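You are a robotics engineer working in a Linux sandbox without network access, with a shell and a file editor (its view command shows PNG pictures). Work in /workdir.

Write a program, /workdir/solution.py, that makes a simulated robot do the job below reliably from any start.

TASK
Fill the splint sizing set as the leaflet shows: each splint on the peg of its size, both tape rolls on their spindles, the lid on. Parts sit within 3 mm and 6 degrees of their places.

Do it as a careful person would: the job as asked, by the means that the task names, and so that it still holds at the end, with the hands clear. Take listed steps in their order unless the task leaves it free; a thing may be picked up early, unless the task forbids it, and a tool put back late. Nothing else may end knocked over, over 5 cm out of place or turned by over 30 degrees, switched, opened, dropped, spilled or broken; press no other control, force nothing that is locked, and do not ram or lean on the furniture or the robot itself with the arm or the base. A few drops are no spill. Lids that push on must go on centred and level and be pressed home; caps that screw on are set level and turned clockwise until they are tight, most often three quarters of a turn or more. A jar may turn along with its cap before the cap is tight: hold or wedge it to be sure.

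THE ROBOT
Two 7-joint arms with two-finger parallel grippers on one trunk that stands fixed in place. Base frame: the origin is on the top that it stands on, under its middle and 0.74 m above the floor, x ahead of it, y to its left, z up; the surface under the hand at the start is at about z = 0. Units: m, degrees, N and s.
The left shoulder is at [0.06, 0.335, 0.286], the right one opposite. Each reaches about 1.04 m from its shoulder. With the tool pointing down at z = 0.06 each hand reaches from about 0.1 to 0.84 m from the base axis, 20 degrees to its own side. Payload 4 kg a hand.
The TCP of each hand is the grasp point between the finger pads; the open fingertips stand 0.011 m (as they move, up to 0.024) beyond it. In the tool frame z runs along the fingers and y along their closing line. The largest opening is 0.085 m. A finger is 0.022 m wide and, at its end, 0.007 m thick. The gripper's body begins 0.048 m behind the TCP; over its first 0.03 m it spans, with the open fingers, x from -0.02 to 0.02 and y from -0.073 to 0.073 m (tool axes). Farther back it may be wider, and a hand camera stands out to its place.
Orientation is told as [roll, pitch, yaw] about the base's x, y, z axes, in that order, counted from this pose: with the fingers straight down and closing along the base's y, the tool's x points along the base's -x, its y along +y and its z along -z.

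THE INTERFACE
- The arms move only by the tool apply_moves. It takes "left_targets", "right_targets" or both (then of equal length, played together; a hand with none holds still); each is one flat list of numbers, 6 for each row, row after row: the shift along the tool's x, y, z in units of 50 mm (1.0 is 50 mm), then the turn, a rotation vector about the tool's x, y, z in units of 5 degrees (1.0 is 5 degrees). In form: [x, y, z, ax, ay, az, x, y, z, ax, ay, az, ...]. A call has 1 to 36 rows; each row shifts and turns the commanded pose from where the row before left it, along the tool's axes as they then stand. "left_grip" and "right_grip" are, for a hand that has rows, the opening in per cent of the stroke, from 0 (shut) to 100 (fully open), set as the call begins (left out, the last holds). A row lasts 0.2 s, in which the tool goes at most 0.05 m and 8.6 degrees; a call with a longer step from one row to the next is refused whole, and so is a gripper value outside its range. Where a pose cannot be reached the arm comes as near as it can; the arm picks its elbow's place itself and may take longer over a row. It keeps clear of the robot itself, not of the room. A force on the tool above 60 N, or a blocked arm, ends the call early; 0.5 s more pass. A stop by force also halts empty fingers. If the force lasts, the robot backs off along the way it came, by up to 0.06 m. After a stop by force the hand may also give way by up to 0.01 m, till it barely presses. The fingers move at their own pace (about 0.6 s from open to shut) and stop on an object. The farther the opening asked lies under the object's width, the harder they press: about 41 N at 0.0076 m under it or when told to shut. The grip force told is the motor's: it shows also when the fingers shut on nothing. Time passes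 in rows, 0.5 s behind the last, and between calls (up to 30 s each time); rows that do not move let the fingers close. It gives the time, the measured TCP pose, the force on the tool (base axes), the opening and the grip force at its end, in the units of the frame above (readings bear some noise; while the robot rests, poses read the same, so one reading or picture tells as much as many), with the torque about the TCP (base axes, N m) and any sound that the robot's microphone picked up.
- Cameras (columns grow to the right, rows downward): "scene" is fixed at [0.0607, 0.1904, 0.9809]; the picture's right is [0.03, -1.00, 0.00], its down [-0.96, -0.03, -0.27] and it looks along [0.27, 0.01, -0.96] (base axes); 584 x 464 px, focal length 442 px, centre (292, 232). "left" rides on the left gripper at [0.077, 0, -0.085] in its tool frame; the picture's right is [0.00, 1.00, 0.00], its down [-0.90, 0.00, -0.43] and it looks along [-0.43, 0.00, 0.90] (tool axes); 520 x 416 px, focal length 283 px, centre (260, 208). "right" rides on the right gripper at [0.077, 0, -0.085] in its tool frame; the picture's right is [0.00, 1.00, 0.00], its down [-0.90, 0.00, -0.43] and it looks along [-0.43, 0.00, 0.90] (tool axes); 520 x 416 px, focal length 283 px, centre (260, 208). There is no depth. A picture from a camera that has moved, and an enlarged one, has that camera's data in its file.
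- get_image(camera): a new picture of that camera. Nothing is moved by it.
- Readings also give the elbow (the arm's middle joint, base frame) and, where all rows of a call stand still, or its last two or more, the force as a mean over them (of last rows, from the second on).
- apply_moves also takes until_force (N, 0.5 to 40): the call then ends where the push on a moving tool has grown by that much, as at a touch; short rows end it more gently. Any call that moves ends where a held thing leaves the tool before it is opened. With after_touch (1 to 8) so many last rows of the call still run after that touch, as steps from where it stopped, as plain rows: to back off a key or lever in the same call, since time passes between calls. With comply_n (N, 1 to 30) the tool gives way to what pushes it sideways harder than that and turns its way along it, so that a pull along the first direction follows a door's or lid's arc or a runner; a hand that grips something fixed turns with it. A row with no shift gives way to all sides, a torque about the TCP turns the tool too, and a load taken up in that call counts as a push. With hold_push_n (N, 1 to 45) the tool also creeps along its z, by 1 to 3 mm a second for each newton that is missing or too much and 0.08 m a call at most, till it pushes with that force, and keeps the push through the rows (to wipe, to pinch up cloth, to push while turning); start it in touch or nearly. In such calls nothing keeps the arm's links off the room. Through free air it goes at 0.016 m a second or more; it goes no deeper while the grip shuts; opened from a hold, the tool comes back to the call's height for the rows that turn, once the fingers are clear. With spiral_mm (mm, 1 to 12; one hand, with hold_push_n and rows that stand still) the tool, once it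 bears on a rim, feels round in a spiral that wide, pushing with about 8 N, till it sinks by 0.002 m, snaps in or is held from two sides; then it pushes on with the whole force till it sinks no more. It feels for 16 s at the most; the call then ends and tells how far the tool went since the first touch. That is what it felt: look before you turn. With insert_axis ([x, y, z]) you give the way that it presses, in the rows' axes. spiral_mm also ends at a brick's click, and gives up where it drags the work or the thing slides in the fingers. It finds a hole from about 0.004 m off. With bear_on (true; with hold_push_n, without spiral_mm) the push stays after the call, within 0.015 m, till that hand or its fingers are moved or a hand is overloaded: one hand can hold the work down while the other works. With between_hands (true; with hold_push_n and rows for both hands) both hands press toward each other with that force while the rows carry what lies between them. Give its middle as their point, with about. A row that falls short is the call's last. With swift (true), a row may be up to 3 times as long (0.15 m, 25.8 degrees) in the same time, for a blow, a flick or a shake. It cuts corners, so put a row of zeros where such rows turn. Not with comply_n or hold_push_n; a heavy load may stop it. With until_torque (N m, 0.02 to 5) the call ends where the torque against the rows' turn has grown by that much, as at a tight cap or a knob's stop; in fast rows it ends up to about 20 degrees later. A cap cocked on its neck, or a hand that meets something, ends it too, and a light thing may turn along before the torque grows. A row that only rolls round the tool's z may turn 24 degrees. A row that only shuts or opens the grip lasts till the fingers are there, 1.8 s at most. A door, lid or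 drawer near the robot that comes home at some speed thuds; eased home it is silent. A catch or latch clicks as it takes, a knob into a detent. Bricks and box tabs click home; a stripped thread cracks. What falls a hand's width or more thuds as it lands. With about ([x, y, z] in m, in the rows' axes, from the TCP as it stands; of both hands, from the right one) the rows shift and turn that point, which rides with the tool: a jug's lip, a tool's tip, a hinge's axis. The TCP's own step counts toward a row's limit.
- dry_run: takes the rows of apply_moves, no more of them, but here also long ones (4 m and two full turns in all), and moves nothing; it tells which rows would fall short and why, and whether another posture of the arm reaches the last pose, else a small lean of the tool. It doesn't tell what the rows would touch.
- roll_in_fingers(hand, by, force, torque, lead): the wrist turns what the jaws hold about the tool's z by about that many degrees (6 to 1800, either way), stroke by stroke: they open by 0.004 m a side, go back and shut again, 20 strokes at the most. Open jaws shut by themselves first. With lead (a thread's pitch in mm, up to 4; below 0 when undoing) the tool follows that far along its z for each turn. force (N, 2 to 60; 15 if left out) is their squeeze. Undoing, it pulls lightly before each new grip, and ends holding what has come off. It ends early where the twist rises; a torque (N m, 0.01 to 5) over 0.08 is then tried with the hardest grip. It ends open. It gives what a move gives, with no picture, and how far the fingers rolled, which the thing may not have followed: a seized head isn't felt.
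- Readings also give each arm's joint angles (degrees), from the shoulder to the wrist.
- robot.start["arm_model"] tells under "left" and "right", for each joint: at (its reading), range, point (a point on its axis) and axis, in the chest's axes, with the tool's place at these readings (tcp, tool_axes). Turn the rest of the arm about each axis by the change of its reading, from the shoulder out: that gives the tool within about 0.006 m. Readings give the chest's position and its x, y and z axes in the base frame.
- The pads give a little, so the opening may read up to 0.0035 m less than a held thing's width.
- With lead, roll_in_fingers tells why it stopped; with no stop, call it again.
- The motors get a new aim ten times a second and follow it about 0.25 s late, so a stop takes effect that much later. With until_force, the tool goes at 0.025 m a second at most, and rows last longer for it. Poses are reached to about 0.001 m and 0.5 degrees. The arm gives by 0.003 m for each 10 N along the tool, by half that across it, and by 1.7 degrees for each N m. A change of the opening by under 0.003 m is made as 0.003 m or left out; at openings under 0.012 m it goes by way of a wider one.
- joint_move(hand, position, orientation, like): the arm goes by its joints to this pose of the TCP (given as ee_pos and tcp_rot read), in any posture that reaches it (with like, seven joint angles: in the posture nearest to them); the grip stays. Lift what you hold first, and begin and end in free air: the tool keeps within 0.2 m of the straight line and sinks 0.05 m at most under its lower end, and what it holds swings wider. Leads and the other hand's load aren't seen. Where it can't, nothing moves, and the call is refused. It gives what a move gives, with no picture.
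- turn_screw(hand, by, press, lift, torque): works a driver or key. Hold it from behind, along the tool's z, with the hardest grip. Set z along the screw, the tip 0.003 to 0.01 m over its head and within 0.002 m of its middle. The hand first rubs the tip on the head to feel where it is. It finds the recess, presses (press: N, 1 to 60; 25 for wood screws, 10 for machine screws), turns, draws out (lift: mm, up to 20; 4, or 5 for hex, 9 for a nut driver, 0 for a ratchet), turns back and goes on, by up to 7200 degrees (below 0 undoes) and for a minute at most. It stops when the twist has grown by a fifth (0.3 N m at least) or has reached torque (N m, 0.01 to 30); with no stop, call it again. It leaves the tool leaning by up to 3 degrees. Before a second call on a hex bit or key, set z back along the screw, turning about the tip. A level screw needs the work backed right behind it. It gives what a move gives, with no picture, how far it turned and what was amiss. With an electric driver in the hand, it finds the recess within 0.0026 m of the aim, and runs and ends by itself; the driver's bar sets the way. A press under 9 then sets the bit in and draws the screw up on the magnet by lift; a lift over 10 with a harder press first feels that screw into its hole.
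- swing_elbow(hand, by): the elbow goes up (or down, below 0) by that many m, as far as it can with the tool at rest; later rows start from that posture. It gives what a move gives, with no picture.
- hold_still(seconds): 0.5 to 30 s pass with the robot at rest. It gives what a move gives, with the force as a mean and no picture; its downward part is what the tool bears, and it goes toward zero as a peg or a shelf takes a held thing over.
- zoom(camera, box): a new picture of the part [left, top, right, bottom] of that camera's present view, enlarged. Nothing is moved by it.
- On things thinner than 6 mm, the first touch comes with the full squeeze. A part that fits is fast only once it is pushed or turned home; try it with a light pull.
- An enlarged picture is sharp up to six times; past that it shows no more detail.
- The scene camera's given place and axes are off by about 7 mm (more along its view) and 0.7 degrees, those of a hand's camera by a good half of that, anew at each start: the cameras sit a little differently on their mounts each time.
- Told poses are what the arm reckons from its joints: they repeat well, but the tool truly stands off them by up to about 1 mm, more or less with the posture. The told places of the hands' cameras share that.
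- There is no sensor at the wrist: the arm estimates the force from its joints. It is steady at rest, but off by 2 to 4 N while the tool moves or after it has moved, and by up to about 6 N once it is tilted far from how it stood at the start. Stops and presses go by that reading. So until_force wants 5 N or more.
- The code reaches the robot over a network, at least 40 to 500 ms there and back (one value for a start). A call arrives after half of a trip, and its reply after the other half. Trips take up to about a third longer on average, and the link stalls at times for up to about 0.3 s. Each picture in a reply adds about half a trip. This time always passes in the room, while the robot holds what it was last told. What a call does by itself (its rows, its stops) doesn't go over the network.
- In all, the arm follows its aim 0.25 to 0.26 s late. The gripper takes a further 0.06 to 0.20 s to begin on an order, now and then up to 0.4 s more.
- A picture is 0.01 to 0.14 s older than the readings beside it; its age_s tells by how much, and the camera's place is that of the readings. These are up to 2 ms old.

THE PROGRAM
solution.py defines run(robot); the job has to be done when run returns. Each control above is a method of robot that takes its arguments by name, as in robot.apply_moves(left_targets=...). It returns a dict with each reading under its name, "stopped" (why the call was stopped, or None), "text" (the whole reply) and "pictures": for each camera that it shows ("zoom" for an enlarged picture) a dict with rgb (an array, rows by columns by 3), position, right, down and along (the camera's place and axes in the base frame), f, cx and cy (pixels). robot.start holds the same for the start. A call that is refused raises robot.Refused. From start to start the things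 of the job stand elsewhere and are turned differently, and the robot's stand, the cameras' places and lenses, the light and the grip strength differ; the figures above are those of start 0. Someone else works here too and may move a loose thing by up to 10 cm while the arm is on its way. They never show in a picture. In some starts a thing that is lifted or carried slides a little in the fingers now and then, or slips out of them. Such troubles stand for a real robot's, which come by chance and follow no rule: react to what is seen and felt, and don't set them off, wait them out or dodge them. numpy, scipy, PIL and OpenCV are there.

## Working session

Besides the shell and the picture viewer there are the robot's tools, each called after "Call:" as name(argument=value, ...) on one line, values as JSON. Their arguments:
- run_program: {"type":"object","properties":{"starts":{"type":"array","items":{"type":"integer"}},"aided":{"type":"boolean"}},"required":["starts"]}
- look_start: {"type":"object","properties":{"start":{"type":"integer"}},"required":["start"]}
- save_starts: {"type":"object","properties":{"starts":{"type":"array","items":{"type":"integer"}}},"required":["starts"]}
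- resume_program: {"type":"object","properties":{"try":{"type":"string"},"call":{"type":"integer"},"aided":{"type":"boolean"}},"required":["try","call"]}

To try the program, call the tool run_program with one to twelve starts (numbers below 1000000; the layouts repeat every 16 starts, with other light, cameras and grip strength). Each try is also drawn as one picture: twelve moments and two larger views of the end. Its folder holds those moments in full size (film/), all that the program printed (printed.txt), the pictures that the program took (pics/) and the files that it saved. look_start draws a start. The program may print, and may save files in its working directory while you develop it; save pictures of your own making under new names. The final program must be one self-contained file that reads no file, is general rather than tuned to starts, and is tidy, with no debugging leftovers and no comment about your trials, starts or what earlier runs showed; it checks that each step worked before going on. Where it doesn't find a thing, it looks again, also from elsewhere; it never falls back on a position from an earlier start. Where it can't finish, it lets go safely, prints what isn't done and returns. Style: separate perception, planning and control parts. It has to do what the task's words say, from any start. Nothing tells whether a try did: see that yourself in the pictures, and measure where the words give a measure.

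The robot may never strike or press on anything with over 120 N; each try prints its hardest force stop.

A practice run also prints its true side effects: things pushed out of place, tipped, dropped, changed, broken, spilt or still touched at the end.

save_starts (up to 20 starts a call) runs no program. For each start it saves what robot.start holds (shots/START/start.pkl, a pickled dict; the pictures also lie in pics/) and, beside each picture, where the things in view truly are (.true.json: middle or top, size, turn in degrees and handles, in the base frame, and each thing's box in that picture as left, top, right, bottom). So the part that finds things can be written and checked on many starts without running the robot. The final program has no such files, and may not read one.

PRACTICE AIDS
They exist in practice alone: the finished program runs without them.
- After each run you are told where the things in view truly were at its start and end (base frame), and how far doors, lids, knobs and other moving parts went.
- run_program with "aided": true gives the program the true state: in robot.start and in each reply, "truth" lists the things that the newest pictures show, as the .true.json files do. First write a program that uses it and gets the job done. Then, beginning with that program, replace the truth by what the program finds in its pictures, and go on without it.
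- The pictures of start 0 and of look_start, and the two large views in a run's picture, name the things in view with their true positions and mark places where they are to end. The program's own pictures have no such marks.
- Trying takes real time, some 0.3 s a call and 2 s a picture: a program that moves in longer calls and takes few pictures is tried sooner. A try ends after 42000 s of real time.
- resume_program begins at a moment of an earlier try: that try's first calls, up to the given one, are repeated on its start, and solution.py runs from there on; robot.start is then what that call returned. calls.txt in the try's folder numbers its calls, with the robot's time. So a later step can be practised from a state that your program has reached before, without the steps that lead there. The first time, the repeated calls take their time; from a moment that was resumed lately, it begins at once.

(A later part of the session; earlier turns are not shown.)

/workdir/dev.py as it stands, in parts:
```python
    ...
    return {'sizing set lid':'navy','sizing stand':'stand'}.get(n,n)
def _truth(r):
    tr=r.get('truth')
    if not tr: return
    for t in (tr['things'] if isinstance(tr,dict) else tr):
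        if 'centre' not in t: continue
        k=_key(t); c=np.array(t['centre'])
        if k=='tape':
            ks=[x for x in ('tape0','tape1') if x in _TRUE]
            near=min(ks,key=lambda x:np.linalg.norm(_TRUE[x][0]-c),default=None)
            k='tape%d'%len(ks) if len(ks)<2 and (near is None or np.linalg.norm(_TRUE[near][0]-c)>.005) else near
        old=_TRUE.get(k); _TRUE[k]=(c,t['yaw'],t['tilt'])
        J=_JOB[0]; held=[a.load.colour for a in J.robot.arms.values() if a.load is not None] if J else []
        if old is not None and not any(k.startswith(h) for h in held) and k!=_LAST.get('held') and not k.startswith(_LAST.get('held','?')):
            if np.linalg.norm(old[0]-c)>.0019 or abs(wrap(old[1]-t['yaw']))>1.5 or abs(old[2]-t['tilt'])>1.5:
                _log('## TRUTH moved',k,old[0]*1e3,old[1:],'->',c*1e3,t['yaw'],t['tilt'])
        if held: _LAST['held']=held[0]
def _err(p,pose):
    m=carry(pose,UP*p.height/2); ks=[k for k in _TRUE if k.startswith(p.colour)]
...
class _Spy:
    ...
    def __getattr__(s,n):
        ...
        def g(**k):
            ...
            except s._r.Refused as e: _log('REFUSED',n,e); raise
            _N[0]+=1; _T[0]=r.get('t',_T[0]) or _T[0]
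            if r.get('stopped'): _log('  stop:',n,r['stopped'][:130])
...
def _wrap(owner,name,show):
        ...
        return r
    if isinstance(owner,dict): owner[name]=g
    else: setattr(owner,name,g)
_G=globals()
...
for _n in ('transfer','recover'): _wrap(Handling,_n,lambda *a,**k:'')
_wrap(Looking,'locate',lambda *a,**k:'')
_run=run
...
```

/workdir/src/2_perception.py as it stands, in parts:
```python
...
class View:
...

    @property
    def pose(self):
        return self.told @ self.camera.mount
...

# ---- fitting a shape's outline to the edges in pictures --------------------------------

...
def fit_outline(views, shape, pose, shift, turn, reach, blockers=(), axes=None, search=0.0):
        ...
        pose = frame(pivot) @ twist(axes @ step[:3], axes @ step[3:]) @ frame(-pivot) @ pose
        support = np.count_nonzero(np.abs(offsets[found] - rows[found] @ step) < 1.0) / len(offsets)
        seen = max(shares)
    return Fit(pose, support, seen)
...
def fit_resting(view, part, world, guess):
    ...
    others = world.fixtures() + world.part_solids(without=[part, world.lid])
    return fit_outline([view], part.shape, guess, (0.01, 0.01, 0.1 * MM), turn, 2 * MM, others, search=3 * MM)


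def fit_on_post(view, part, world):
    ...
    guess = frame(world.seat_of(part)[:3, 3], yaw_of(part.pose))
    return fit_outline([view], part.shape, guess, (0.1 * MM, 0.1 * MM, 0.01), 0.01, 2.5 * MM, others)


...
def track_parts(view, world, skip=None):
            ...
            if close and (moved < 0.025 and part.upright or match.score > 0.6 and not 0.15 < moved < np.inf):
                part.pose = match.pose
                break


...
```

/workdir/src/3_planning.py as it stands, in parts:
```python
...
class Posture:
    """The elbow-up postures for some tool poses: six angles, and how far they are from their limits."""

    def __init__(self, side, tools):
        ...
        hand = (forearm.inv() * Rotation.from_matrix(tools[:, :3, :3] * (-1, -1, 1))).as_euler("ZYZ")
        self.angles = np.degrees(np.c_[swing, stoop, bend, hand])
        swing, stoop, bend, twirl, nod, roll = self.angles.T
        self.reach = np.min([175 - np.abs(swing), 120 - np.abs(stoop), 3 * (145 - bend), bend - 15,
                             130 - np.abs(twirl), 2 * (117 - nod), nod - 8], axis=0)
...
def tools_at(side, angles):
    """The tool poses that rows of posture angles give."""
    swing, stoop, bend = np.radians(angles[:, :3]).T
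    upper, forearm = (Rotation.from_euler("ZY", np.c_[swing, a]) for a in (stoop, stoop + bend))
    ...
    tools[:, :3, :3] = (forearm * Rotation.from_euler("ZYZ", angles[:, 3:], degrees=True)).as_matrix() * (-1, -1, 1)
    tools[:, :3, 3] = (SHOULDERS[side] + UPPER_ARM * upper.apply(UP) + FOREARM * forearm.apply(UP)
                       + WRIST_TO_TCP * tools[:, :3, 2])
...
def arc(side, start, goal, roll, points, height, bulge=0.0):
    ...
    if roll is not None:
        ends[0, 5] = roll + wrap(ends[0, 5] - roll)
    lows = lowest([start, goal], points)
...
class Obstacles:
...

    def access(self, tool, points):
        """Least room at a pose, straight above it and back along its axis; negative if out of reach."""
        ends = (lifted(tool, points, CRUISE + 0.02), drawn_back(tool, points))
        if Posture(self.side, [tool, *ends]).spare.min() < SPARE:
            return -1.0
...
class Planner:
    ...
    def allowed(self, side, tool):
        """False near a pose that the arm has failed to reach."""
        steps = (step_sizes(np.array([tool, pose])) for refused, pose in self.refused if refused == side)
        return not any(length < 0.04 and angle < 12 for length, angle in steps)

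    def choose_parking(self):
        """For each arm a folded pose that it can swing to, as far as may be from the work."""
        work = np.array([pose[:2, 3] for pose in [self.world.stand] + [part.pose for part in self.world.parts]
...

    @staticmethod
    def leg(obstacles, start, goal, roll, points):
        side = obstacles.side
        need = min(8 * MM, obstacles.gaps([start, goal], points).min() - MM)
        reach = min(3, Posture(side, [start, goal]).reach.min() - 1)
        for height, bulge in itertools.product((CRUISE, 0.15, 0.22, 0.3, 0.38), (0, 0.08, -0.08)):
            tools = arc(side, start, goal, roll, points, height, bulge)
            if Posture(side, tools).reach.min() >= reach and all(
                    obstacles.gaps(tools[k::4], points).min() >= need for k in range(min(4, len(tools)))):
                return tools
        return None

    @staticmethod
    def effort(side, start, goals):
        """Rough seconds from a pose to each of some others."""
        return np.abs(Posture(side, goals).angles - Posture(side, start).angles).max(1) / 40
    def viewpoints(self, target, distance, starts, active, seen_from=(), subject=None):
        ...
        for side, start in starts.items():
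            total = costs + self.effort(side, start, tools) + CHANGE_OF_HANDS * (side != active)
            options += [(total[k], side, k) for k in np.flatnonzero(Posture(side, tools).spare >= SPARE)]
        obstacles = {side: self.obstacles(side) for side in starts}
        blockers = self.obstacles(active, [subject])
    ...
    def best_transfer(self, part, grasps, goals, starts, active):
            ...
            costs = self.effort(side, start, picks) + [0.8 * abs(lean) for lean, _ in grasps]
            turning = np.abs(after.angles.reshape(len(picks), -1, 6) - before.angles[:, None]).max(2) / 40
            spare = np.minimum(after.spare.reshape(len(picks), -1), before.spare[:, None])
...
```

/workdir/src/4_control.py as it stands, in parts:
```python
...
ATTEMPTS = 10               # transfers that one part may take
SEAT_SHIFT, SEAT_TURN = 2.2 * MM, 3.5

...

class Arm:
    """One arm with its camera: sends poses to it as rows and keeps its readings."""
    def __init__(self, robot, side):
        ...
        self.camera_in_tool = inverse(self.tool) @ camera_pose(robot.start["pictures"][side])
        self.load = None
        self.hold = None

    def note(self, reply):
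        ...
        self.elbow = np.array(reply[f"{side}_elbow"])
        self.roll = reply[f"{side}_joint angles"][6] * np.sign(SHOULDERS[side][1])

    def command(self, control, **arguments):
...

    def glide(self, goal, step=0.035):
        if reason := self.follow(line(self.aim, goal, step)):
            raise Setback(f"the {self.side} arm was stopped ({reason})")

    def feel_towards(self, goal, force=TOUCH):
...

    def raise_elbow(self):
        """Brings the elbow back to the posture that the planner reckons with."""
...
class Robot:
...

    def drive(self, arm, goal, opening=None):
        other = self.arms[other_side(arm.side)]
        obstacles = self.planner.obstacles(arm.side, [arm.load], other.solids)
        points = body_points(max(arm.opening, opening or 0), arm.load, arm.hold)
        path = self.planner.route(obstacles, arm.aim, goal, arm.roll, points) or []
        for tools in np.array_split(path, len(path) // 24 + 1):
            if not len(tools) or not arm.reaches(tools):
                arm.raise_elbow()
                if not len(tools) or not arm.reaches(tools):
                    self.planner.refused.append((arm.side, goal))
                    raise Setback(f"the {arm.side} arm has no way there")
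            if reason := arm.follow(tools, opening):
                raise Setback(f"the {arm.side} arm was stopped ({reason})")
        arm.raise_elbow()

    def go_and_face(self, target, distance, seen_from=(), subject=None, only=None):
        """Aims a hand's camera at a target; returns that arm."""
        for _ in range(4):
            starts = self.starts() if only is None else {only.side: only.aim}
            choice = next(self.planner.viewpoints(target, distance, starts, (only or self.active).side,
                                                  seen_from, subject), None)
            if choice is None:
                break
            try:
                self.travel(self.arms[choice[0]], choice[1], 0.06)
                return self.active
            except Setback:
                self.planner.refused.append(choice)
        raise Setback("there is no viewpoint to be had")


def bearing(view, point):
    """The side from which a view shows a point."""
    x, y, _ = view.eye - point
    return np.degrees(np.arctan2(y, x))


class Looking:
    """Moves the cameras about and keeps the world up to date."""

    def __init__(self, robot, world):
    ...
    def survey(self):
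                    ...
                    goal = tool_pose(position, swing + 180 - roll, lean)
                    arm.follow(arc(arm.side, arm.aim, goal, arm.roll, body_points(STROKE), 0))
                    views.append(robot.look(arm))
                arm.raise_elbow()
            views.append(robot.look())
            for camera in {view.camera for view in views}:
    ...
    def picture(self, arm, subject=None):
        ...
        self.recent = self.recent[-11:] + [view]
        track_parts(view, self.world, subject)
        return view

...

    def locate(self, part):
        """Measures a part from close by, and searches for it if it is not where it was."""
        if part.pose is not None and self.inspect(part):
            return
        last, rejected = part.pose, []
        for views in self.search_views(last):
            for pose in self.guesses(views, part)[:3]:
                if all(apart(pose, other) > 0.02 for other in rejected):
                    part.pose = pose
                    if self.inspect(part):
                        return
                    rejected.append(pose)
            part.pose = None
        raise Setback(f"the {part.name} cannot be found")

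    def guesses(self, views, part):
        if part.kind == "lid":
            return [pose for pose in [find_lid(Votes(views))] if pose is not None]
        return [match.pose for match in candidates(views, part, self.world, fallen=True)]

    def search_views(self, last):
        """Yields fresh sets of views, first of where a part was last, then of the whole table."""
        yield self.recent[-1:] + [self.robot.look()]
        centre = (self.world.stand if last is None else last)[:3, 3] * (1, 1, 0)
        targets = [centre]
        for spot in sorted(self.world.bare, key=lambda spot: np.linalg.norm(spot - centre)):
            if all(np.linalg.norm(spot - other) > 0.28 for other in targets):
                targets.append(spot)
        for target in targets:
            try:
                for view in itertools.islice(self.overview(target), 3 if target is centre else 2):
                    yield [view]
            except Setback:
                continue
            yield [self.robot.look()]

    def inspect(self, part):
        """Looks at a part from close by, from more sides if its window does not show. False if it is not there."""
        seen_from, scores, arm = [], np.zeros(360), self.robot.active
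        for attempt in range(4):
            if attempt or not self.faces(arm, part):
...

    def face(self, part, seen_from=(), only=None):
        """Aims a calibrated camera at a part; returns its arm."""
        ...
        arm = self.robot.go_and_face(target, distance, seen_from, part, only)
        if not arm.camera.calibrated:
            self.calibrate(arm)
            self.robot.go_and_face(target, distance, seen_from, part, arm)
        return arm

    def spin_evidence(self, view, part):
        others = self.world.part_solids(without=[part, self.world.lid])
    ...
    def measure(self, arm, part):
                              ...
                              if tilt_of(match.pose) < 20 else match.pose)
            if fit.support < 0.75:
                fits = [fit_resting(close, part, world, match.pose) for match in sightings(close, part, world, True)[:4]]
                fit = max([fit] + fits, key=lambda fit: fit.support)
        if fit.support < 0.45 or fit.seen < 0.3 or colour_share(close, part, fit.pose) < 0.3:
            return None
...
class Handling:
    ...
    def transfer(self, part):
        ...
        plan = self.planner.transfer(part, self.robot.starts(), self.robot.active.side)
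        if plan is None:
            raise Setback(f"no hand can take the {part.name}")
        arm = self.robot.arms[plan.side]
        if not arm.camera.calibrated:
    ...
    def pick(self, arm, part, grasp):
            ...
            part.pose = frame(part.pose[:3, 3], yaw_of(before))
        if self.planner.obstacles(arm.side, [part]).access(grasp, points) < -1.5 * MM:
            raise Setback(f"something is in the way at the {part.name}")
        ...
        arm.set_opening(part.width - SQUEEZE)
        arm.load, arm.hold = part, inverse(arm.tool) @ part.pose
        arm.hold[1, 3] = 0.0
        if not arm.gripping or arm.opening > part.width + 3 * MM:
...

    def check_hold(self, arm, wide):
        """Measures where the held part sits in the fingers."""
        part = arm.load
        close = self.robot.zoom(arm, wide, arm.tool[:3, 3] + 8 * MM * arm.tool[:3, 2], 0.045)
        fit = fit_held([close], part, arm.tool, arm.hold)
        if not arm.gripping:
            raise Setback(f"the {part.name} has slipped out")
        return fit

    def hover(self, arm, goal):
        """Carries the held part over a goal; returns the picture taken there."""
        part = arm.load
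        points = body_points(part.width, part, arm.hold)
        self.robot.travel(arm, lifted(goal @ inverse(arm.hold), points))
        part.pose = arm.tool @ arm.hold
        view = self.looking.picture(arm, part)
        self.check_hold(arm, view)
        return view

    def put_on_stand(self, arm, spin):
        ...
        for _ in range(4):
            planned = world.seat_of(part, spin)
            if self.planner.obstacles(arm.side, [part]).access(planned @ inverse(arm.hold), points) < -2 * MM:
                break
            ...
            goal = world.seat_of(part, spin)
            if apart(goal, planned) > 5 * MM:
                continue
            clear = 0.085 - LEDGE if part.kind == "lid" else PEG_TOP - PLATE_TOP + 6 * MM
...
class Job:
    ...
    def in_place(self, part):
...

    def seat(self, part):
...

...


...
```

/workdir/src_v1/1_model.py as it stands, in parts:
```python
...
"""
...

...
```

```bash
cd /workdir && for r in 013_start0 013_start5; do grep -v "dry" runs/$r/dev.txt | sed -n '/transfer == lid/,$p' | grep -v TRUE | cut -c1-175; done; grep -h fit_held runs/013_start5/dev.txt | tail -22 | cut -c1-150
```

```text
[666s c439] transfer == lid left yaw 46 lean 0 spin 180 goal [371.1 224.2  14. ] y41.6 t0.0
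[671s c442] drive left [460.  90. 183.] y46 l0 roll 75 elb 144
[671s c444] fit_lid [460.4  90.1  -0.3] y45.9 t0.0 sup 1.00 seen 1.00 | true-est [-0.4 -0.1  0.8] y-180 tilt 0/0
[678s c447] feel_towards short 0.7 err[ 0.1 -0.   0.7]
[680s c448] set_opening 11.5 -> 16.0 F 19.6
[680s c449] ## TRUTH moved tape1 [166.  53.  13.] (64.0, 0) -> [320. 141.  35.] 36.0 0
[680s c449] ## TRUTH moved tape1 [320. 141.  35.] (36.0, 0) -> [166.  53.  13.] 64.0 0
[680s c450] ## TRUTH moved tape1 [166.  53.  13.] (64.0, 0) -> [320. 141.  35.] 36.0 0
[680s c450] ## TRUTH moved tape1 [320. 141.  35.] (36.0, 0) -> [166.  53.  13.] 64.0 0
[680s c450] fit_held navy d[-0.3  0.4 -0. ] rot[ 0.1 -0.8 -0.1] sup 0.92 seen 0.61 col 0.81 | true-est [-0.5  0.9  0.8] y-180 tilt 0/0
[691s c455] drive left [371. 224. 199.] y42 l0 roll 113 elb 34 w 16.0 F 19.6
[691s c456] ## TRUTH moved tape1 [166.  53.  13.] (64.0, 0) -> [320. 141.  35.] 36.0 0
[691s c456] ## TRUTH moved tape1 [320. 141.  35.] (36.0, 0) -> [166.  53.  13.] 64.0 0
[691s c457] ## TRUTH moved tape1 [166.  53.  13.] (64.0, 0) -> [320. 141.  35.] 36.0 0
[691s c457] ## TRUTH moved tape1 [320. 141.  35.] (36.0, 0) -> [166.  53.  13.] 64.0 0
[691s c457] fit_held navy d[-0.2  0.4 -0.2] rot[ 0.1 -0.5 -0.2] sup 0.94 seen 0.60 col 0.83 | true-est [-0.3  0.2  0.4] y-180 tilt 0/0
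[691s c457] fit_stand [370.9 223.4   0. ] y-138.5 t0.0 sup 0.82 seen 0.79
[701s c460] feel_towards short 1.4 err[0.4 0.2 1.4]
[702s c461] set_opening 27.0 -> 27.0 F 0.0
[704s c463] ## TRUTH moved tape1 [166.  53.  13.] (64.0, 0) -> [320. 141.  35.] 36.0 0
[704s c463] ## TRUTH moved tape1 [320. 141.  35.] (36.0, 0) -> [166.  53.  13.] 64.0 0
[704s c464] ## TRUTH moved tape1 [166.  53.  13.] (64.0, 0) -> [320. 141.  35.] 36.0 0
[704s c464] ## TRUTH moved tape1 [320. 141.  35.] (36.0, 0) -> [166.  53.  13.] 64.0 0
[704s c464] fit_lid [371.1 224.7  12.9] y41.5 t0.4 sup 1.00 seen 1.00 | true-est [-0.2 -0.4  1.6] y179 tilt 0/0
[704s c464] in_place lid True [-1.  -0.7 -1.1] y-180.0 t0.4
[704s c464] END cpu 23
[4728s c3133] transfer == lid left yaw -133 lean 0 spin 180 goal [368.3 217.7  14. ] y44.6 t0.0
[4732s c3135] drive left [491. 125. 183.] y-133 l0 roll -71 elb 0
[4732s c3137] fit_lid [491.7 124.6  -0.4] y46.8 t0.0 sup 1.00 seen 1.00 | true-est [0.3 0.4 0.9] y-180 tilt 0/0
[4738s c3140] feel_towards short -0.1 err[-0.5  0.1 -0.1]
[4739s c3141] set_opening 11.5 -> 16.0 F 20.3
[4739s c3142] ## TRUTH moved tape1 [323. 131.  35.] (-65.0, 0) -> [283. 173.  35.] 44.0 0
[4739s c3142] ## TRUTH moved tape1 [283. 173.  35.] (44.0, 0) -> [323. 131.  35.] -65.0 0
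[4739s c3143] ## TRUTH moved tape1 [323. 131.  35.] (-65.0, 0) -> [283. 173.  35.] 44.0 0
[4739s c3143] ## TRUTH moved tape1 [283. 173.  35.] (44.0, 0) -> [323. 131.  35.] -65.0 0
[4739s c3143] fit_held navy d[-0.3 -0.1  0.6] rot[-0.  -1.  -0.1] sup 1.00 seen 0.59 col 0.80 | true-est [0.3 0.3 0.9] y-180 tilt 0/0
[4745s c3147] drive left [368. 218. 198.] y-135 l0 roll -64 elb 2 w 16.0 F 20.0
[4745s c3148] ## TRUTH moved tape1 [323. 131.  35.] (-65.0, 0) -> [283. 173.  35.] 44.0 0
[4745s c3148] ## TRUTH moved tape1 [283. 173.  35.] (44.0, 0) -> [323. 131.  35.] -65.0 0
[4745s c3149] ## TRUTH moved tape1 [323. 131.  35.] (-65.0, 0) -> [283. 173.  35.] 44.0 0
[4745s c3149] ## TRUTH moved tape1 [283. 173.  35.] (44.0, 0) -> [323. 131.  35.] -65.0 0
[4745s c3149] fit_held navy d[-0.4 -0.1  0.6] rot[-0.1 -1.2 -0.1] sup 1.00 seen 0.59 col 0.81 | true-est [ 0.9 -0.8  0.7] y-180 tilt 0/0
[4745s c3149] fit_stand [368.5 218.   -0. ] y-135.4 t0.0 sup 0.68 seen 0.78
[4754s c3152] feel_towards short 1.7 err[ 0.8 -0.8  1.6]
[4755s c3153] set_opening 27.0 -> 26.8 F 0.0
[4756s c3155] ## TRUTH moved tape1 [323. 131.  35.] (-65.0, 0) -> [283. 173.  35.] 44.0 0
[4756s c3155] ## TRUTH moved tape1 [283. 173.  35.] (44.0, 0) -> [323. 131.  35.] -65.0 0
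[4756s c3156] ## TRUTH moved tape1 [323. 131.  35.] (-65.0, 0) -> [283. 173.  35.] 44.0 0
[4756s c3156] ## TRUTH moved tape1 [283. 173.  35.] (44.0, 0) -> [323. 131.  35.] -65.0 0
[4756s c3156] fit_lid [368.9 217.6  12.4] y44.9 t0.2 sup 1.00 seen 1.00 | true-est [ 1.  -0.5  2.1] y-180 tilt 0/0
[4756s c3156] in_place lid True [ 0.   0.6 -1.6] y-179.7 t0.2
[4756s c3156] END cpu 212
[1474s c979] fit_held blue d[ 0.1 -0.1  0.3] rot[ 0.1 -1.2  0. ] sup 0.84 seen 0.53 col 0.73 | true-est [ 0.1 -0.6 -0.2] y-0 tilt 0/0
[1479s c985] fit_held blue d[-0.1 -0.1  0.6] rot[ 0.1 -0.9  0. ] sup 0.84 seen 0.53 col 0.81 | true-est [-0.2  0.1 -0.7] y-1 tilt 0/0
[1511s c1007] fit_held purple d[-0.1 -0.   0.2] rot[ 0.2 -0.6 -0. ] sup 0.79 seen 0.58 col 0.93 | true-est [-0.1  0.3  0.5] y-0 tilt 0/0
[1518s c1013] fit_held purple d[-0.3 -0.   0.4] rot[ 0.2 -0.2 -0.1] sup 0.90 seen 0.58 col 0.91 | true-est [0.6 0.1 0.7] y0 tilt 0/0
[1552s c1034] fit_held purple d[ 0.5 -0.1 -1.2] rot[-0.1 -1.2 -0. ] sup 0.96 seen 0.49 col 0.94 | true-est [-0.1 -0.7  1.2] y-0 tilt 0/0
[1561s c1041] fit_held purple d[ 0.4  0.  -3.1] rot[-0.1 -1.5  0. ] sup 0.98 seen 0.48 col 0.92 | true-est [ 0.8 -0.6  2.9] y2 tilt 0/0
[1590s c1063] fit_held purple d[ 0.7 -0.1 -0.9] rot[-0.3 -1.5 -0. ] sup 0.93 seen 0.49 col 0.80 | true-est [0.4 0.3 0.6] y-0 tilt 0/0
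[1597s c1070] fit_held purple d[ 0.9 -0.1 -1.1] rot[-0.3 -1.7 -0. ] sup 0.85 seen 0.49 col 0.85 | true-est [0.8 0.4 0.3] y-1 tilt 0/0
[2944s c1939] fit_held red d[ 0.2  0.1 -0.6] rot[ 0.2 -0.3 -0. ] sup 1.00 seen 0.54 col 0.93 | true-est [1.  0.8 1.3] y-1 tilt 0/0
[2954s c1946] fit_held red d[ 0.3  0.1 -0.8] rot[ 0.1 -1.  -0. ] sup 1.00 seen 0.54 col 0.95 | true-est [ 0.5 -0.6  1.6] y-5 tilt 0/0
[4522s c2986] fit_held orange d[ 0.6  0.1 -0.8] rot[ 0.1 -1.   0. ] sup 0.96 seen 0.58 col 0.95 | true-est [ 0.1 -0.3  1. ] y0 tilt 0/0
[4529s c2992] fit_held orange d[ 0.1  0.1 -0.3] rot[ 0.  -0.5  0. ] sup 0.97 seen 0.60 col 0.90 | true-est [ 0.5 -0.2  0.3] y-1 tilt 0/0
[4565s c3018] fit_held yellow d[-0.3 -0.1 -0.1] rot[ 0.1 -0.7  0. ] sup 0.98 seen 0.56 col 0.92 | true-est [-0.1 -0.4  0.9] y-0 tilt 0/0
[4574s c3024] fit_held yellow d[-0.5 -0.1  0.1] rot[ 0.1 -0.5 -0. ] sup 0.94 seen 0.56 col 0.91 | true-est [-0.3 -0.   1. ] y0 tilt 0/0
[4620s c3054] fit_held white d[ 0.5  0.1 -0.4] rot[ 0.1 -1.2  0. ] sup 0.95 seen 0.49 col 0.06 | true-est [0.6 0.2 0.3] y-1 tilt 0/0
[4627s c3060] fit_held white d[ 0.3  0.  -0.1] rot[ 0.1 -1.1  0. ] sup 0.97 seen 0.49 col 0.60 | true-est [ 1.  -0.6 -0.6] y-1 tilt 0/0
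[4662s c3084] fit_held tape d[ 0.1 -0.1 -0. ] rot[-0.   0.1 -0. ] sup 0.99 seen 0.85 col 0.98 | true-est [ 0.2 -0.3  0.5] y-56 tilt 0/0
[4669s c3090] fit_held tape d[-0.  -0.1  0.1] rot[-0.  -0.1 -0. ] sup 0.98 seen 0.85 col 0.98 | true-est [0.3 0.1 0.1] y-56 tilt 0/0
[4707s c3116] fit_held tape d[-0.1  0.   0. ] rot[0.  0.1 0. ] sup 0.99 seen 0.85 col 0.93 | true-est [ 0.3 -0.5  0.4] y126 tilt 0/0
[4714s c3122] fit_held tape d[-0.2  0.   0.1] rot[ 0.  -0.1  0. ] sup 0.96 seen 0.85 col 0.99 | true-est [ 41.6 -43.1 -75.7] y16 tilt 0/0
[4739s c3143] fit_held navy d[-0.3 -0.1  0.6] rot[-0.  -1.  -0.1] sup 1.00 seen 0.59 col 0.80 | true-est [0.3 0.3 0.9] y-180 tilt 0/0
[4745s c3149] fit_held navy d[-0.4 -0.1  0.6] rot[-0.1 -1.2 -0.1] sup 1.00 seen 0.59 col 0.81 | true-est [ 0.9 -0.8  0.7] y-180 tilt 0/0
```

```bash
cd /workdir && ls runs/013_start0/pics | tail -24; python3 - <<'E'
import json
import numpy as np
for s in range(16):
    t=json.load(open(f'shots/{s}/pics/000_scene.true.json'))['things']
    st=[x for x in t if x['name']=='sizing stand'][0]
    P=np.array([x['centre'][:2] for x in t if 'splint' in x['name'] or 'roll' in x['name']])
    print(s,len(P),st['centre'][:2],st['yaw'],'x',P[:,0].min(),P[:,0].max(),'y',P[:,1].min(),P[:,1].max(),'maxdist',np.linalg.norm(P-st['centre'][:2],axis=1).max().round(2))
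E
```

```text
476_left.json
476_left.png
477_zoom.json
477_zoom.png
484_left.json
484_left.png
485_zoom.json
485_zoom.png
490_left.json
490_left.png
491_zoom.json
491_zoom.png
496_left.json
496_left.png
497_zoom.json
497_zoom.png
503_left.json
503_left.png
504_zoom.json
504_zoom.png
510_left.json
510_left.png
511_zoom.json
511_zoom.png
0 10 [0.371, 0.224] -139.0 x 0.134 0.573 y -0.019 0.48 maxdist 0.33
1 10 [0.352, 0.202] -136.0 x 0.131 0.534 y -0.081 0.515 maxdist 0.34
2 10 [0.325, 0.267] 0.0 x 0.077 0.639 y -0.026 0.474 maxdist 0.35
3 10 [0.214, -0.056] -43.0 x -0.012 0.47 y -0.311 0.196 maxdist 0.3
4 10 [0.355, 0.211] -135.0 x 0.145 0.651 y 0.032 0.41 maxdist 0.3
5 10 [0.37, 0.218] -135.0 x 0.068 0.655 y 0.007 0.528 maxdist 0.34
6 10 [0.31, 0.19] -131.0 x 0.114 0.562 y -0.105 0.513 maxdist 0.41
7 10 [0.325, 0.27] -137.0 x 0.039 0.601 y -0.035 0.561 maxdist 0.37
8 10 [0.367, 0.232] -137.0 x 0.115 0.61 y -0.092 0.519 maxdist 0.36
9 10 [0.279, 0.314] -57.0 x 0.084 0.613 y -0.036 0.543 maxdist 0.36
10 10 [0.336, 0.299] 158.0 x 0.088 0.62 y -0.043 0.475 maxdist 0.38
11 10 [0.244, 0.2] 151.0 x 0.151 0.606 y -0.08 0.593 maxdist 0.42
12 10 [0.35, 0.188] 64.0 x 0.041 0.701 y -0.106 0.238 maxdist 0.41
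13 10 [0.335, 0.204] -134.0 x 0.119 0.629 y -0.008 0.536 maxdist 0.39
14 10 [0.366, 0.222] -132.0 x 0.146 0.686 y -0.103 0.391 maxdist 0.35
15 10 [0.332, 0.254] -135.0 x 0.101 0.585 y 0.052 0.49 maxdist 0.3
```

```bash
cd /workdir && cat > ed.py <<'E'
P,L,C,M='src/2_perception.py','src/3_planning.py','src/4_control.py','src/1_model.py'
def sub(f,a,b):
    s=open(f).read(); assert s.count(a)==1,(f,a,s.count(a)); open(f,'w').write(s.replace(a,b))
def cut(f,a,z,b):
    """replace from a (incl.) up to z (excl.)"""
    s=open(f).read(); assert s.count(a)==1,(f,a,s.count(a)); i=s.index(a); j=s.index(z,i+1) if z else len(s); open(f,'w').write(s[:i]+b+s[j:])
E
python3 - <<'E'
from ed import *
sub(M,'''UPPER_ARM, FOREARM''','''JOINT_SIGNS = {"left": np.array([-1, 1, 1, 1, 1, 1, 1]), "right": np.array([1, 1, -1, 1, -1, 1, -1])}
UPPER_ARM, FOREARM''')
sub(L,'six angles, and','seven angles, and')
sub(L,'''        self.angles = np.degrees(np.c_[swing, stoop, bend, hand])
        swing, stoop, bend, twirl, nod, roll = self.angles.T
''','''        self.angles = np.degrees(np.c_[swing, stoop, np.zeros_like(bend), bend, hand])
        swing, stoop, _, bend, twirl, nod, roll = self.angles.T
''')
cut(L,'''    swing, stoop, bend = np.radians(angles[:, :3]).T''','''    tools[:, :3, 3] = (SHOULDERS''','''    upper = Rotation.from_euler("ZYZ", angles[:, :3], degrees=True)
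    forearm = upper * Rotation.from_rotvec(np.outer(angles[:, 3], (0, 1, 0)), degrees=True)
    tools = np.tile(np.eye(4), (len(angles), 1, 1))
    tools[:, :3, :3] = (forearm * Rotation.from_euler("ZYZ", angles[:, 4:], degrees=True)).as_matrix() * (-1, -1, 1)
''')
sub(L,'ends[0, 5] = roll + wrap(ends[0, 5] - roll)','ends[0, 6] = roll + wrap(ends[0, 6] - roll)')
sub(L,'after.angles.reshape(len(picks), -1, 6)','after.angles.reshape(len(picks), -1, 7)')
sub(L,'''    def access(self, tool, points):''','''    def access(self, tool, points, spare=SPARE):''')
sub(L,'''[tool, *ends]).spare.min() < SPARE:''','''[tool, *ends]).spare.min() < spare:''')
cut(L,'''        steps = (step_sizes(np.array([tool, pose]))''','''
    def choose_parking''','''        return not any(refused == side and apart(tool, pose) < 0.06 and step_sizes(np.array([tool, pose]))[1] < 14
                       for refused, pose in self.refused)
''')
sub(L,'''    @staticmethod
    def effort(''','''    @staticmethod
    def untwist(obstacles, tool, angles, points):
        """A pose at or above a tool's, and its elbow-up posture, that the joints can turn to in the clear."""
        need = min(5 * MM, obstacles.gaps(tool, points)[0] - 2 * MM)
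        for rise in (0, 0.05, 0.12):
            goal = shifted(tool, UP * rise)
            posture = Posture(obstacles.side, goal)
            swept = tools_at(obstacles.side, np.linspace(angles, posture.angles[0], 12))
            if (posture.spare[0] > 0 and abs(posture.angles[0, 6] - angles[6]) < 120
                    and obstacles.gaps(swept, points).min() >= need):
                return goal, posture.angles[0]
        return None

    @staticmethod
    def effort(''')
sub(L,'''            total = costs + self.effort(side, start, tools) + CHANGE_OF_HANDS * (side != active)
            options += [(total[k], side, k) for k in np.flatnonzero(Posture(side, tools).spare >= SPARE)]
''','''            posture = Posture(side, tools)
            total = costs + self.effort(side, start, tools) + CHANGE_OF_HANDS * (side != active)
            total += 0.5 * np.maximum(0, np.abs(posture.angles[:, 0]) - 85)
            options += [(total[k], side, k) for k in np.flatnonzero(posture.spare >= SPARE)]
''')
# perception
sub(P,'''        support = np.count_nonzero(np.abs(offsets[found] - rows[found] @ step) < 1.0) / len(offsets)
''','''        tolerance = np.clip(0.25 * MM * max(view.scale(pivot) for view in views), 1.0, 1.5)
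        support = np.count_nonzero(np.abs(offsets[found] - rows[found] @ step) < tolerance) / len(offsets)
''')
sub(P,'''    return fit_outline([view], part.shape, guess, (0.1 * MM, 0.1 * MM, 0.01), 0.01, 2.5 * MM, others)
''','''    facing = frame(yaw=bearing(view, guess[:3, 3]))[:3, :3]
    return fit_outline([view], part.shape, guess, (0.01 * MM, 2 * MM, 0.01), 0.01, 2.5 * MM, others, facing)
''')
sub(P,'''# ---- fitting a shape's''','''def bearing(view, point):
    """The side from which a view shows a point."""
    x, y, _ = view.eye - point
    return np.degrees(np.arctan2(y, x))


# ---- fitting a shape's''')
cut(C,'def bearing(view, point):','class Looking:','')
sub(P,'''                part.pose = match.pose
                break
''','''                part.pose = frame(match.pose[:3, 3] * (1, 1, 0), 0 if part.pose is None else yaw_of(part.pose))
                break
''')
# control
sub(C,'''        self.roll = reply[f"{side}_joint angles"][6] * np.sign(SHOULDERS[side][1])
''','''        self.angles = reply[f"{side}_joint angles"] * JOINT_SIGNS[side]
        self.roll = self.angles[6]
''')
sub(C,'''        self.load = None
        self.hold = None
''','''        self.load, self.hold, self.sighted = None, None, None
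        self.trail, self.dead_ends = [], 0
''')
cut(C,'''    def raise_elbow(self):''','''    @property
    def solids''','''    def turn_joints(self, goal, angles):
        orientation = Rotation.from_matrix((goal @ TOOL_DOWN)[:3, :3]).as_euler("xyz", degrees=True)
        reply = self.command(self.robot.joint_move, hand=self.side, position=goal[:3, 3].tolist(),
                             orientation=orientation.tolist(), like=(angles * JOINT_SIGNS[self.side]).tolist())
        self.note(reply)
        self.aim = self.tool if reply["stopped"] else goal

    @property
    def twisted(self):
        """Whether the arm has wandered from the posture that the planner reckons with."""
        return abs(self.angles[2]) > 35 or np.linalg.norm(self.elbow - Posture(self.side, self.tool).elbow[0]) > 0.07

''')
cut(C,'''    def drive(self, arm, goal, opening=None):''','''def bearing''' if 0 else '''class Looking:''','''    def drive(self, arm, goal, opening=None):
        points = body_points(max(arm.opening, opening or 0), arm.load, arm.hold)
        start = arm.aim
        path = self.planner.route(self.obstacles(arm), start, goal, arm.roll, points) or []
        for tools in np.array_split(path, len(path) // 24 + 1):
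            if not len(tools) or not arm.reaches(tools):
                self.untwist(arm)
                if not len(tools) or not arm.reaches(tools):
                    self.planner.refused.append((arm.side, goal))
                    self.back_out(arm)
                    raise Setback(f"the {arm.side} arm has no way there")
            arm.move(tools, opening)
            if arm.twisted:
                self.untwist(arm)
        arm.trail, arm.dead_ends = [start] + path, 0

    def obstacles(self, arm):
        return self.planner.obstacles(arm.side, [arm.load], self.arms[other_side(arm.side)].solids)

    def untwist(self, arm):
        """Brings an arm back into its elbow-up posture, where there is room for that."""
        here, points = arm.aim, body_points(arm.opening, arm.load, arm.hold)
        if (way := self.planner.untwist(self.obstacles(arm), here, arm.angles, points)) is not None:
            with suppress(Setback):
                arm.turn_joints(*way)
            if np.linalg.norm((arm.aim - here)[:3, 3]) > MM:
                arm.glide(here)

    def back_out(self, arm):
        """An arm that finds no way on, time and again, goes back the way it came."""
        arm.dead_ends += 1
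        if arm.dead_ends >= 2 and arm.trail:
            points = body_points(arm.opening, arm.load, arm.hold)
            stops, arm.trail = [arm.aim] + [lifted(tool, points) for tool in arm.trail[::-1]], []
            self.planner.refused.append((arm.side, arm.aim))
            arm.move([tool for a, b in zip(stops, stops[1:]) for tool in line(a, b, 0.045)])

    def go_and_face(self, target, distance, seen_from=(), subject=None, only=None):
        """Aims a hand's camera at a target; returns that arm."""
        for _ in range(4):
            starts = self.starts() if only is None else {only.side: only.aim}
            choice = next(self.planner.viewpoints(target, distance, starts, (only or self.active).side,
                                                  seen_from, subject), None)
            if choice is None:
                break
            try:
                self.travel(self.arms[choice[0]], choice[1], 0.06)
                return self.active
            except Setback:
                self.planner.refused.append(choice)
        raise Setback("there is no viewpoint to be had")


''')
sub(C,'''    def glide(self, goal, step=0.035):
        if reason := self.follow(line(self.aim, goal, step)):
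            raise Setback(f"the {self.side} arm was stopped ({reason})")
''','''    def move(self, tools, opening=None):
        for first in range(0, len(tools), ROWS_PER_CALL):
            if reason := self.follow(tools[first:first + ROWS_PER_CALL], opening):
                raise Setback(f"the {self.side} arm was stopped ({reason})")

    def glide(self, goal, step=0.035):
        self.move(line(self.aim, goal, step))
''')
sub(M,'import itertools\n','import itertools\nfrom contextlib import suppress\n')
sub(C,'''                    arm.follow(arc(arm.side, arm.aim, goal, arm.roll, body_points(STROKE), 0))
                    views.append(robot.look(arm))
                arm.raise_elbow()
''','''                    arm.move(arc(arm.side, arm.aim, goal, arm.roll, body_points(STROKE), 0))
                    views.append(robot.look(arm))
''')
sub(C,'''        track_parts(view, self.world, subject)
''','''        if arm.camera.calibrated:
            track_parts(view, self.world, subject)
''')
# locate / inspect
cut(C,'''    def locate(self, part):''','''    def face(self, part''','''    def locate(self, part):
        """Measures a part from close by, and searches for it if it is not where it was."""
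        if part.pose is not None and self.inspect(part, patience=2):
            return
        last, rejected = part.pose, []
        for views in self.search_views(last):
            for pose in self.guesses(views, part)[:3]:
                if all(apart(pose, other) > 0.02 for other in rejected):
                    part.pose = pose
                    with suppress(Setback):
                        if self.inspect(part):
                            return
                    rejected.append(pose)
            part.pose = None
        part.pose = last
        raise Lost(f"the {part.name} cannot be found")

    def guesses(self, views, part):
        if part.kind == "lid":
            return [pose for pose in [find_lid(Votes(views))] if pose is not None]
        return [match.pose for match in candidates(views, part, self.world, fallen=True)]

    def search_views(self, last):
        """Yields fresh sets of views, first of where a part was last, then of the table round it."""
        yield self.recent[-1:] + [self.robot.look()]
        centre = (self.world.stand if last is None else last)[:3, 3] * (1, 1, 0)
        targets = [centre]
        for spot in sorted(self.world.bare, key=lambda spot: np.linalg.norm(spot - centre)):
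            if len(targets) < 7 and all(np.linalg.norm(spot - other) > 0.28 for other in targets):
                targets.append(spot)
        for target in targets:
            with suppress(Setback):
                for view in itertools.islice(self.overview(target), 3 if target is centre else 2):
                    yield [view]
            yield [self.robot.look()]

    def inspect(self, part, patience=1):
        """Looks at a part from close by, from more sides if its window does not show. False if it is not there."""
        seen_from, scores, arm, seen = [], np.zeros(360), self.robot.active, False
        for attempt in range(5):
            try:
                if attempt or not self.faces(arm, part):
                    arm = self.face(part, seen_from)
            except Setback:
                if seen:
                    break
                raise
            before, view = part.pose, self.measure(arm, part)
            seen_from.append(bearing(self.recent[-1], part.middle))
            if view is None:
                if (patience := patience - 1) <= 0 and not seen:
                    break
                continue
            seen = True
            if part.kind != "splint" or not part.upright:
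                break
            if apart(before, part.pose) > 4 * MM:
                scores[:] = 0
            scores += self.spin_evidence(view, part)
            if (spin := best_spin(scores)) is not None:
                part.pose = frame(part.pose[:3, 3], spin)
                break
        return seen

''')
sub(C,'''class Arm:''','''class Lost(Setback):
    """A part has been searched for in vain."""


class Arm:''')
cut(C,'''            if fit.support < 0.75:''','''        if fit.support < 0.45''','''            if fit.support < 0.6:
                fits = [fit_resting(close, part, world, match.pose) for match in sightings(close, part, world, True)[:4]]
                fit = max([fit] + [other for other in fits if other.support > fit.support + 0.1],
                          key=lambda fit: fit.support)
''')
sub(P,'''    return fit_outline([view], part.shape, guess, (0.01, 0.01, 0.1 * MM), turn, 2 * MM, others, search=3 * MM)
''','''    fit = fit_outline([view], part.shape, guess, (0.01, 0.01, 0.1 * MM), turn, 2 * MM, others, search=3 * MM)
    fit.pose[2, 3] = 0 if tilt_of(guess) < 20 else part.width / 2
    return fit
''')
# handling
sub(C,'''        if not arm.camera.calibrated:
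            self.looking.calibrate(arm)
        self.pick(arm, part, plan.grasp)
''','''        if not arm.camera.calibrated:
            self.looking.calibrate(arm)
            self.looking.measure(self.looking.face(part, only=arm), part)
            return self.transfer(part)
        self.pick(arm, part, plan.grasp)
''')
sub(C,'''.access(grasp, points) < -1.5 * MM:''','''.access(grasp, points, SPARE / 3) < -1.5 * MM:''')
sub(C,'''.access(planned @ inverse(arm.hold), points) < -2 * MM:''','''.access(planned @ inverse(arm.hold), points, SPARE / 3) < -2 * MM:''')
sub(C,'''        arm.load, arm.hold = part, inverse(arm.tool) @ part.pose
''','''        arm.load, arm.hold, arm.sighted = part, inverse(arm.tool) @ part.pose, None
''')
cut(C,'''    def check_hold(self, arm, wide):''','''    def hover(self''','''    def check_hold(self, arm, wide):
        """Sees whether the held part has slid in the fingers since the last look, and allows for that."""
        part = arm.load
        if not arm.gripping:
            raise Setback(f"the {part.name} has slipped out")
        close = self.robot.zoom(arm, wide, arm.tool[:3, 3] + 8 * MM * arm.tool[:3, 2], 0.045)
        fit = fit_held([close], part, arm.tool, arm.hold)
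        if fit.support < 0.6:
            return
        now, before = inverse(arm.tool) @ fit.pose, arm.hold if arm.sighted is None else arm.sighted
        slide = now @ inverse(before)
        (length,), (angle,) = step_sizes(np.array([np.eye(4), slide]))
        if length > 2 * MM or angle > 3 or (arm.sighted is not None and (length > MM or angle > 1)):
            arm.hold, arm.sighted = slide @ arm.hold, now
        elif arm.sighted is None:
            arm.sighted = now

''')
sub(C,'''            planned = world.seat_of(part, spin)
''','''            planned, hold = world.seat_of(part, spin), arm.hold
''')
sub(C,'''            if apart(goal, planned) > 5 * MM:
''','''            if apart(goal @ inverse(arm.hold), planned @ inverse(hold)) > 5 * MM:
''')
cut(C,'''    def seat(self, part):''','''    def run(self):''','''    def seat(self, part):
        """Works on one part until it is seen in its place."""
        searches = 0
        self.planner.refused.clear()
        for _ in range(ATTEMPTS):
            try:
                self.handling.recover()
                self.looking.locate(part)
                if self.in_place(part):
                    part.seated = True
                    return
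                self.handling.transfer(part)
            except Setback as setback:
                print(f"{part.name}: {setback}")
                searches += isinstance(setback, Lost)
                if searches == 1:
                    return

''')
sub(C,'''        return (np.linalg.norm(error[:3, 3]) < SEAT_SHIFT and tilt_of(error) < SEAT_TURN
''','''        return (np.linalg.norm(error[:2, 3]) < SEAT_SHIFT and abs(error[2, 3]) < SEAT_RISE and tilt_of(error) < SEAT_TURN
''')
sub(C,'SEAT_SHIFT, SEAT_TURN = 2.2 * MM, 3.5','SEAT_SHIFT, SEAT_RISE, SEAT_TURN = 2.2 * MM, 3 * MM, 3.0')
sub(C,'''        if plan is None:
            raise Setback(f"no hand''','''        if plan is None:
            self.planner.refused.clear()
            raise Setback(f"no hand''')
E
sh build.sh && python3 - <<'E'
import pickle,numpy as np, solution as S
np.set_printoptions(precision=4,suppress=True)
for s in (0,3):
  st=pickle.load(open(f'shots/{s}/start.pkl','rb'))
  for side in ('left','right'):
    class Rb: start=st
    a=S.Arm(Rb,side); t=S.tools_at(side,a.angles[None])[0]
    print((t-a.tool)[:3,3],S.step_sizes(np.array([t,a.tool])),a.angles,S.Posture(side,a.tool).angles,a.twisted)
E
python3 - <<'E'
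s=open('/workdir/dev.py').read()
a=s.index('def _truth(r):'); b=s.index('def _err(')
s=s[:a]+'''def _truth(r):
    tr=r.get('truth')
    if not tr: return
    things=[t for t in (tr['things'] if isinstance(tr,dict) else tr) if 'centre' in t]
    tapes=[t for t in things if 'tape' in t['name']]
    for t in things:
        k=_key(t); c=np.array(t['centre'])
        if k=='tape':
            if len(tapes)==2: k='tape%d'%[x is t for x in tapes].index(True)
            else: k=min([x for x in ('tape0','tape1') if x in _TRUE] or ['tape0'],key=lambda x:np.linalg.norm(_TRUE[x][0]-c) if x in _TRUE else 0)
        old=_TRUE.get(k); _TRUE[k]=(c,t['yaw'],t['tilt'])
        J=_JOB[0]; held=[a.load.colour for a in J.robot.arms.values() if a.load is not None] if J else []
        if held: _LAST['held']=held[0]
        if old is not None and not k.startswith(_LAST.get('held','?')):
            if np.linalg.norm(old[0]-c)>.0019 or abs(wrap(old[1]-t['yaw']))>1.5 or abs(old[2]-t['tilt'])>1.5:
                _log('## TRUTH moved',k,old[0]*1e3,old[1:],'->',c*1e3,t['yaw'],t['tilt'])
'''+s[b:]
s=s.replace("_wrap(Looking,'locate'","_wrap(Arm,'turn_joints',lambda r,s,g,a:f'{s.side} -> {s.angles} want {a} err{(s.tool-g)[:3,3]*1e3}')\n_wrap(Planner,'untwist',lambda r,*a:f'from {a[-2]} '+('NONE' if r is None else f'rise {(r[0]-a[-3])[2,3]:.2f}'))\n_wrap(Robot,'back_out',lambda r,s,a:str(a.dead_ends))\n_wrap(Looking,'locate'")
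s=s.replace("    if isinstance(owner,dict): owner[name]=g\n    else: setattr(owner,name,g)","    if isinstance(owner,dict): owner[name]=g\n    else: setattr(owner,name,staticmethod(g) if isinstance(owner.__dict__[name],staticmethod) else g)")
s=s.replace("            _N[0]+=1;","            if _N[0]>1100: raise SystemExit('too many calls')\n            _N[0]+=1;")
open('/workdir/dev.py','w').write(s)
E
cat > sm.sh <<'E'
# summary of dev logs: sh sm.sh 014
for d in /workdir/runs/$1_*; do echo "== $d $(grep END $d/dev.txt)"; grep -E "!!|##|stop:.*(left|slip|held|above|block)|REFUSED|sound|dry:|NONE|in_place.*False" $d/dev.txt | cut -c1-${2:-190} | head -${3:-25}; done
E
sh build.sh dev
```

```text
[-0.0073 -0.0012  0.0023] (array([0.0078]), array([0.0468])) [  -0.8   14.2   36.5   90.4   -8.6   78.2 -143.4] [[  27.1259   13.0686    0.       89.4972    0.       77.4342 -152.8741]] True
[ 0.0004 -0.0017  0.0005] (array([0.0018]), array([0.0545])) [  52.9   24.3   -5.    69.4    1.9   86.3 -131.8] [[  50.0346   24.3603    0.       69.3122   -0.1536   86.1991 -129.9554]] False
[ 0.0036 -0.001  -0.0028] (array([0.0047]), array([0.026])) [-20.1  35.4 -19.9  52.5  11.4  93.7 144.2] [[-29.0272  33.8928   0.      53.0621   0.      93.0451 150.9728]] False
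[-0.0104 -0.0013  0.0051] (array([0.0117]), array([0.0455])) [ 28.2  24.2 -53.   86.7  19.5  78.8 153.7] [[ -6.9034  19.2084   0.      85.4524   0.      75.3392 172.9966]] True
```

```bash
cd /workdir && python3 - <<'E'
from ed import *
sub(L,'''            swept = tools_at(obstacles.side, np.linspace(angles, posture.angles[0], 12))
''','''            swept = tools_at(obstacles.side, np.linspace(angles, posture.angles[0], 12))
            swept[:, :3, 3] += np.linspace((tool - swept[0])[:3, 3], (goal - swept[-1])[:3, 3], 12)
''')
E
sh build.sh dev
```

```text
(no output)
```

Call:
run_program(starts=[2,3], aided=true)

```text
start 2: the program ran to its end; ended at 486 s after 436 calls; force stops 0; side effects: none; picture: runs/014_start2/film.png
truly, at the start (base frame, m): sizing stand middle [0.325, 0.267, 0.025], turned 0.0 degrees; white mallet splint middle [0.545, 0.361, 0.02], turned 2.0 degrees; yellow mallet splint middle [0.077, 0.044, 0.021], turned 175.0 degrees; orange mallet splint middle [0.132, -0.026, 0.022], turned 51.0 degrees; red mallet splint middle [0.544, 0.302, 0.023], turned -53.0 degrees; purple mallet splint middle [0.188, 0.145, 0.024], turned 52.0 degrees; blue mallet splint middle [0.227, 0.045, 0.025], turned -130.0 degrees; green mallet splint middle [0.616, 0.252, 0.026], turned -163.0 degrees; black mallet splint middle [0.472, 0.474, 0.027], turned 26.0 degrees; strapping tape roll middle [0.639, 0.317, 0.013], turned 63.0 degrees; strapping tape roll middle [0.143, 0.065, 0.013], turned -13.0 degrees; sizing set lid middle [0.467, 0.099, 0.047], turned -135.0 degrees; sizing set leaflet middle [0.579, -0.042, 0.133], turned -135.0 degrees
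truly, at the end (base frame, m): sizing stand middle [0.325, 0.267, 0.025], turned 0.0 degrees; white mallet splint middle [0.223, 0.238, 0.042], turned 1.0 degrees; yellow mallet splint middle [0.27, 0.238, 0.043], turned 1.0 degrees; orange mallet splint middle [0.315, 0.238, 0.044], turned 0.0 degrees; red mallet splint middle [0.361, 0.238, 0.045], turned 0.0 degrees; purple mallet splint middle [0.223, 0.296, 0.046], turned 0.0 degrees; blue mallet splint middle [0.269, 0.296, 0.047], turned 0.0 degrees; green mallet splint middle [0.315, 0.296, 0.048], turned 0.0 degrees; black mallet splint middle [0.361, 0.297, 0.049], turned 1.0 degrees; strapping tape roll middle [0.419, 0.238, 0.035], turned 51.0 degrees; strapping tape roll middle [0.417, 0.296, 0.035], turned 29.0 degrees; sizing set lid middle [0.325, 0.267, 0.061], turned -180.0 degrees; set sleeves carton middle [0.237, -0.414, 0.06], turned -133.0 degrees; sizing set leaflet middle [0.579, -0.042, 0.133], turned -135.0 degrees
yellow splint (size 2): the yellow splint (size 2) is not where it was
white splint (size 1): the white splint (size 1) is not where it was
The set is filled and closed.

start 3: the program ran to its end; ended at 595 s after 509 calls; force stops 0; side effects: fs lid is still touched; picture: runs/014_start3/film.png
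truly, at the start (base frame, m): sizing stand middle [0.214, -0.056, 0.025], turned -43.0 degrees; white mallet splint middle [0.05, 0.196, 0.02], turned 129.0 degrees; yellow mallet splint middle [0.328, -0.311, 0.021], turned 66.0 degrees; orange mallet splint middle [0.47, -0.062, 0.022], turned 30.0 degrees; red mallet splint middle [0.291, -0.225, 0.023], turned -70.0 degrees; purple mallet splint middle [0.373, -0.174, 0.024], turned 132.0 degrees; blue mallet splint middle [0.256, -0.269, 0.025], turned 119.0 degrees; green mallet splint middle [-0.012, 0.138, 0.026], turned 96.0 degrees; black mallet splint middle [0.039, -0.113, 0.027], turned -101.0 degrees; strapping tape roll middle [0.047, 0.101, 0.013], turned -106.0 degrees; strapping tape roll middle [0.176, -0.253, 0.013], turned -127.0 degrees; sizing set lid middle [0.332, 0.042, 0.047], turned -46.0 degrees; sizing set leaflet middle [0.5, 0.13, 0.133], turned -46.0 degrees
truly, at the end (base frame, m): sizing stand middle [0.214, -0.056, 0.025], turned -43.0 degrees; white mallet splint middle [0.12, -0.007, 0.042], turned -43.0 degrees; yellow mallet splint middle [0.154, -0.039, 0.043], turned -44.0 degrees; orange mallet splint middle [0.188, -0.07, 0.044], turned -43.0 degrees; red mallet splint middle [0.221, -0.101, 0.045], turned -42.0 degrees; purple mallet splint middle [0.159, 0.035, 0.046], turned -42.0 degrees; blue mallet splint middle [0.193, 0.004, 0.047], turned -44.0 degrees; green mallet splint middle [0.227, -0.027, 0.048], turned -43.0 degrees; black mallet splint middle [0.261, -0.058, 0.049], turned -45.0 degrees; strapping tape roll middle [0.263, -0.14, 0.035], turned -130.0 degrees; strapping tape roll middle [0.301, -0.098, 0.035], turned -101.0 degrees; sizing set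 lid middle [0.319, 0.03, 0.067], turned -61.0 degrees; sizing set leaflet middle [0.5, 0.13, 0.133], turned -46.0 degrees
yellow splint (size 2): the left arm was stopped (stopped in row 5 (left hand): the held thing left the tool; the commanded pose is now the measured one)
lid: the right arm was stopped (stopped in row 2 (right hand): the held thing left the tool; the commanded pose is now the measured one)
lid: the lid is not where it was
lid: the fingers met something at the lid
lid: the fingers met something at the lid
lid: the lid is not where it was
lid: the lid is not where it was
lid: the lid is not where it was
lid: the fingers met something at the lid
lid: the fingers met something at the lid
lid: the fingers met something at the lid
Not done: lid
```

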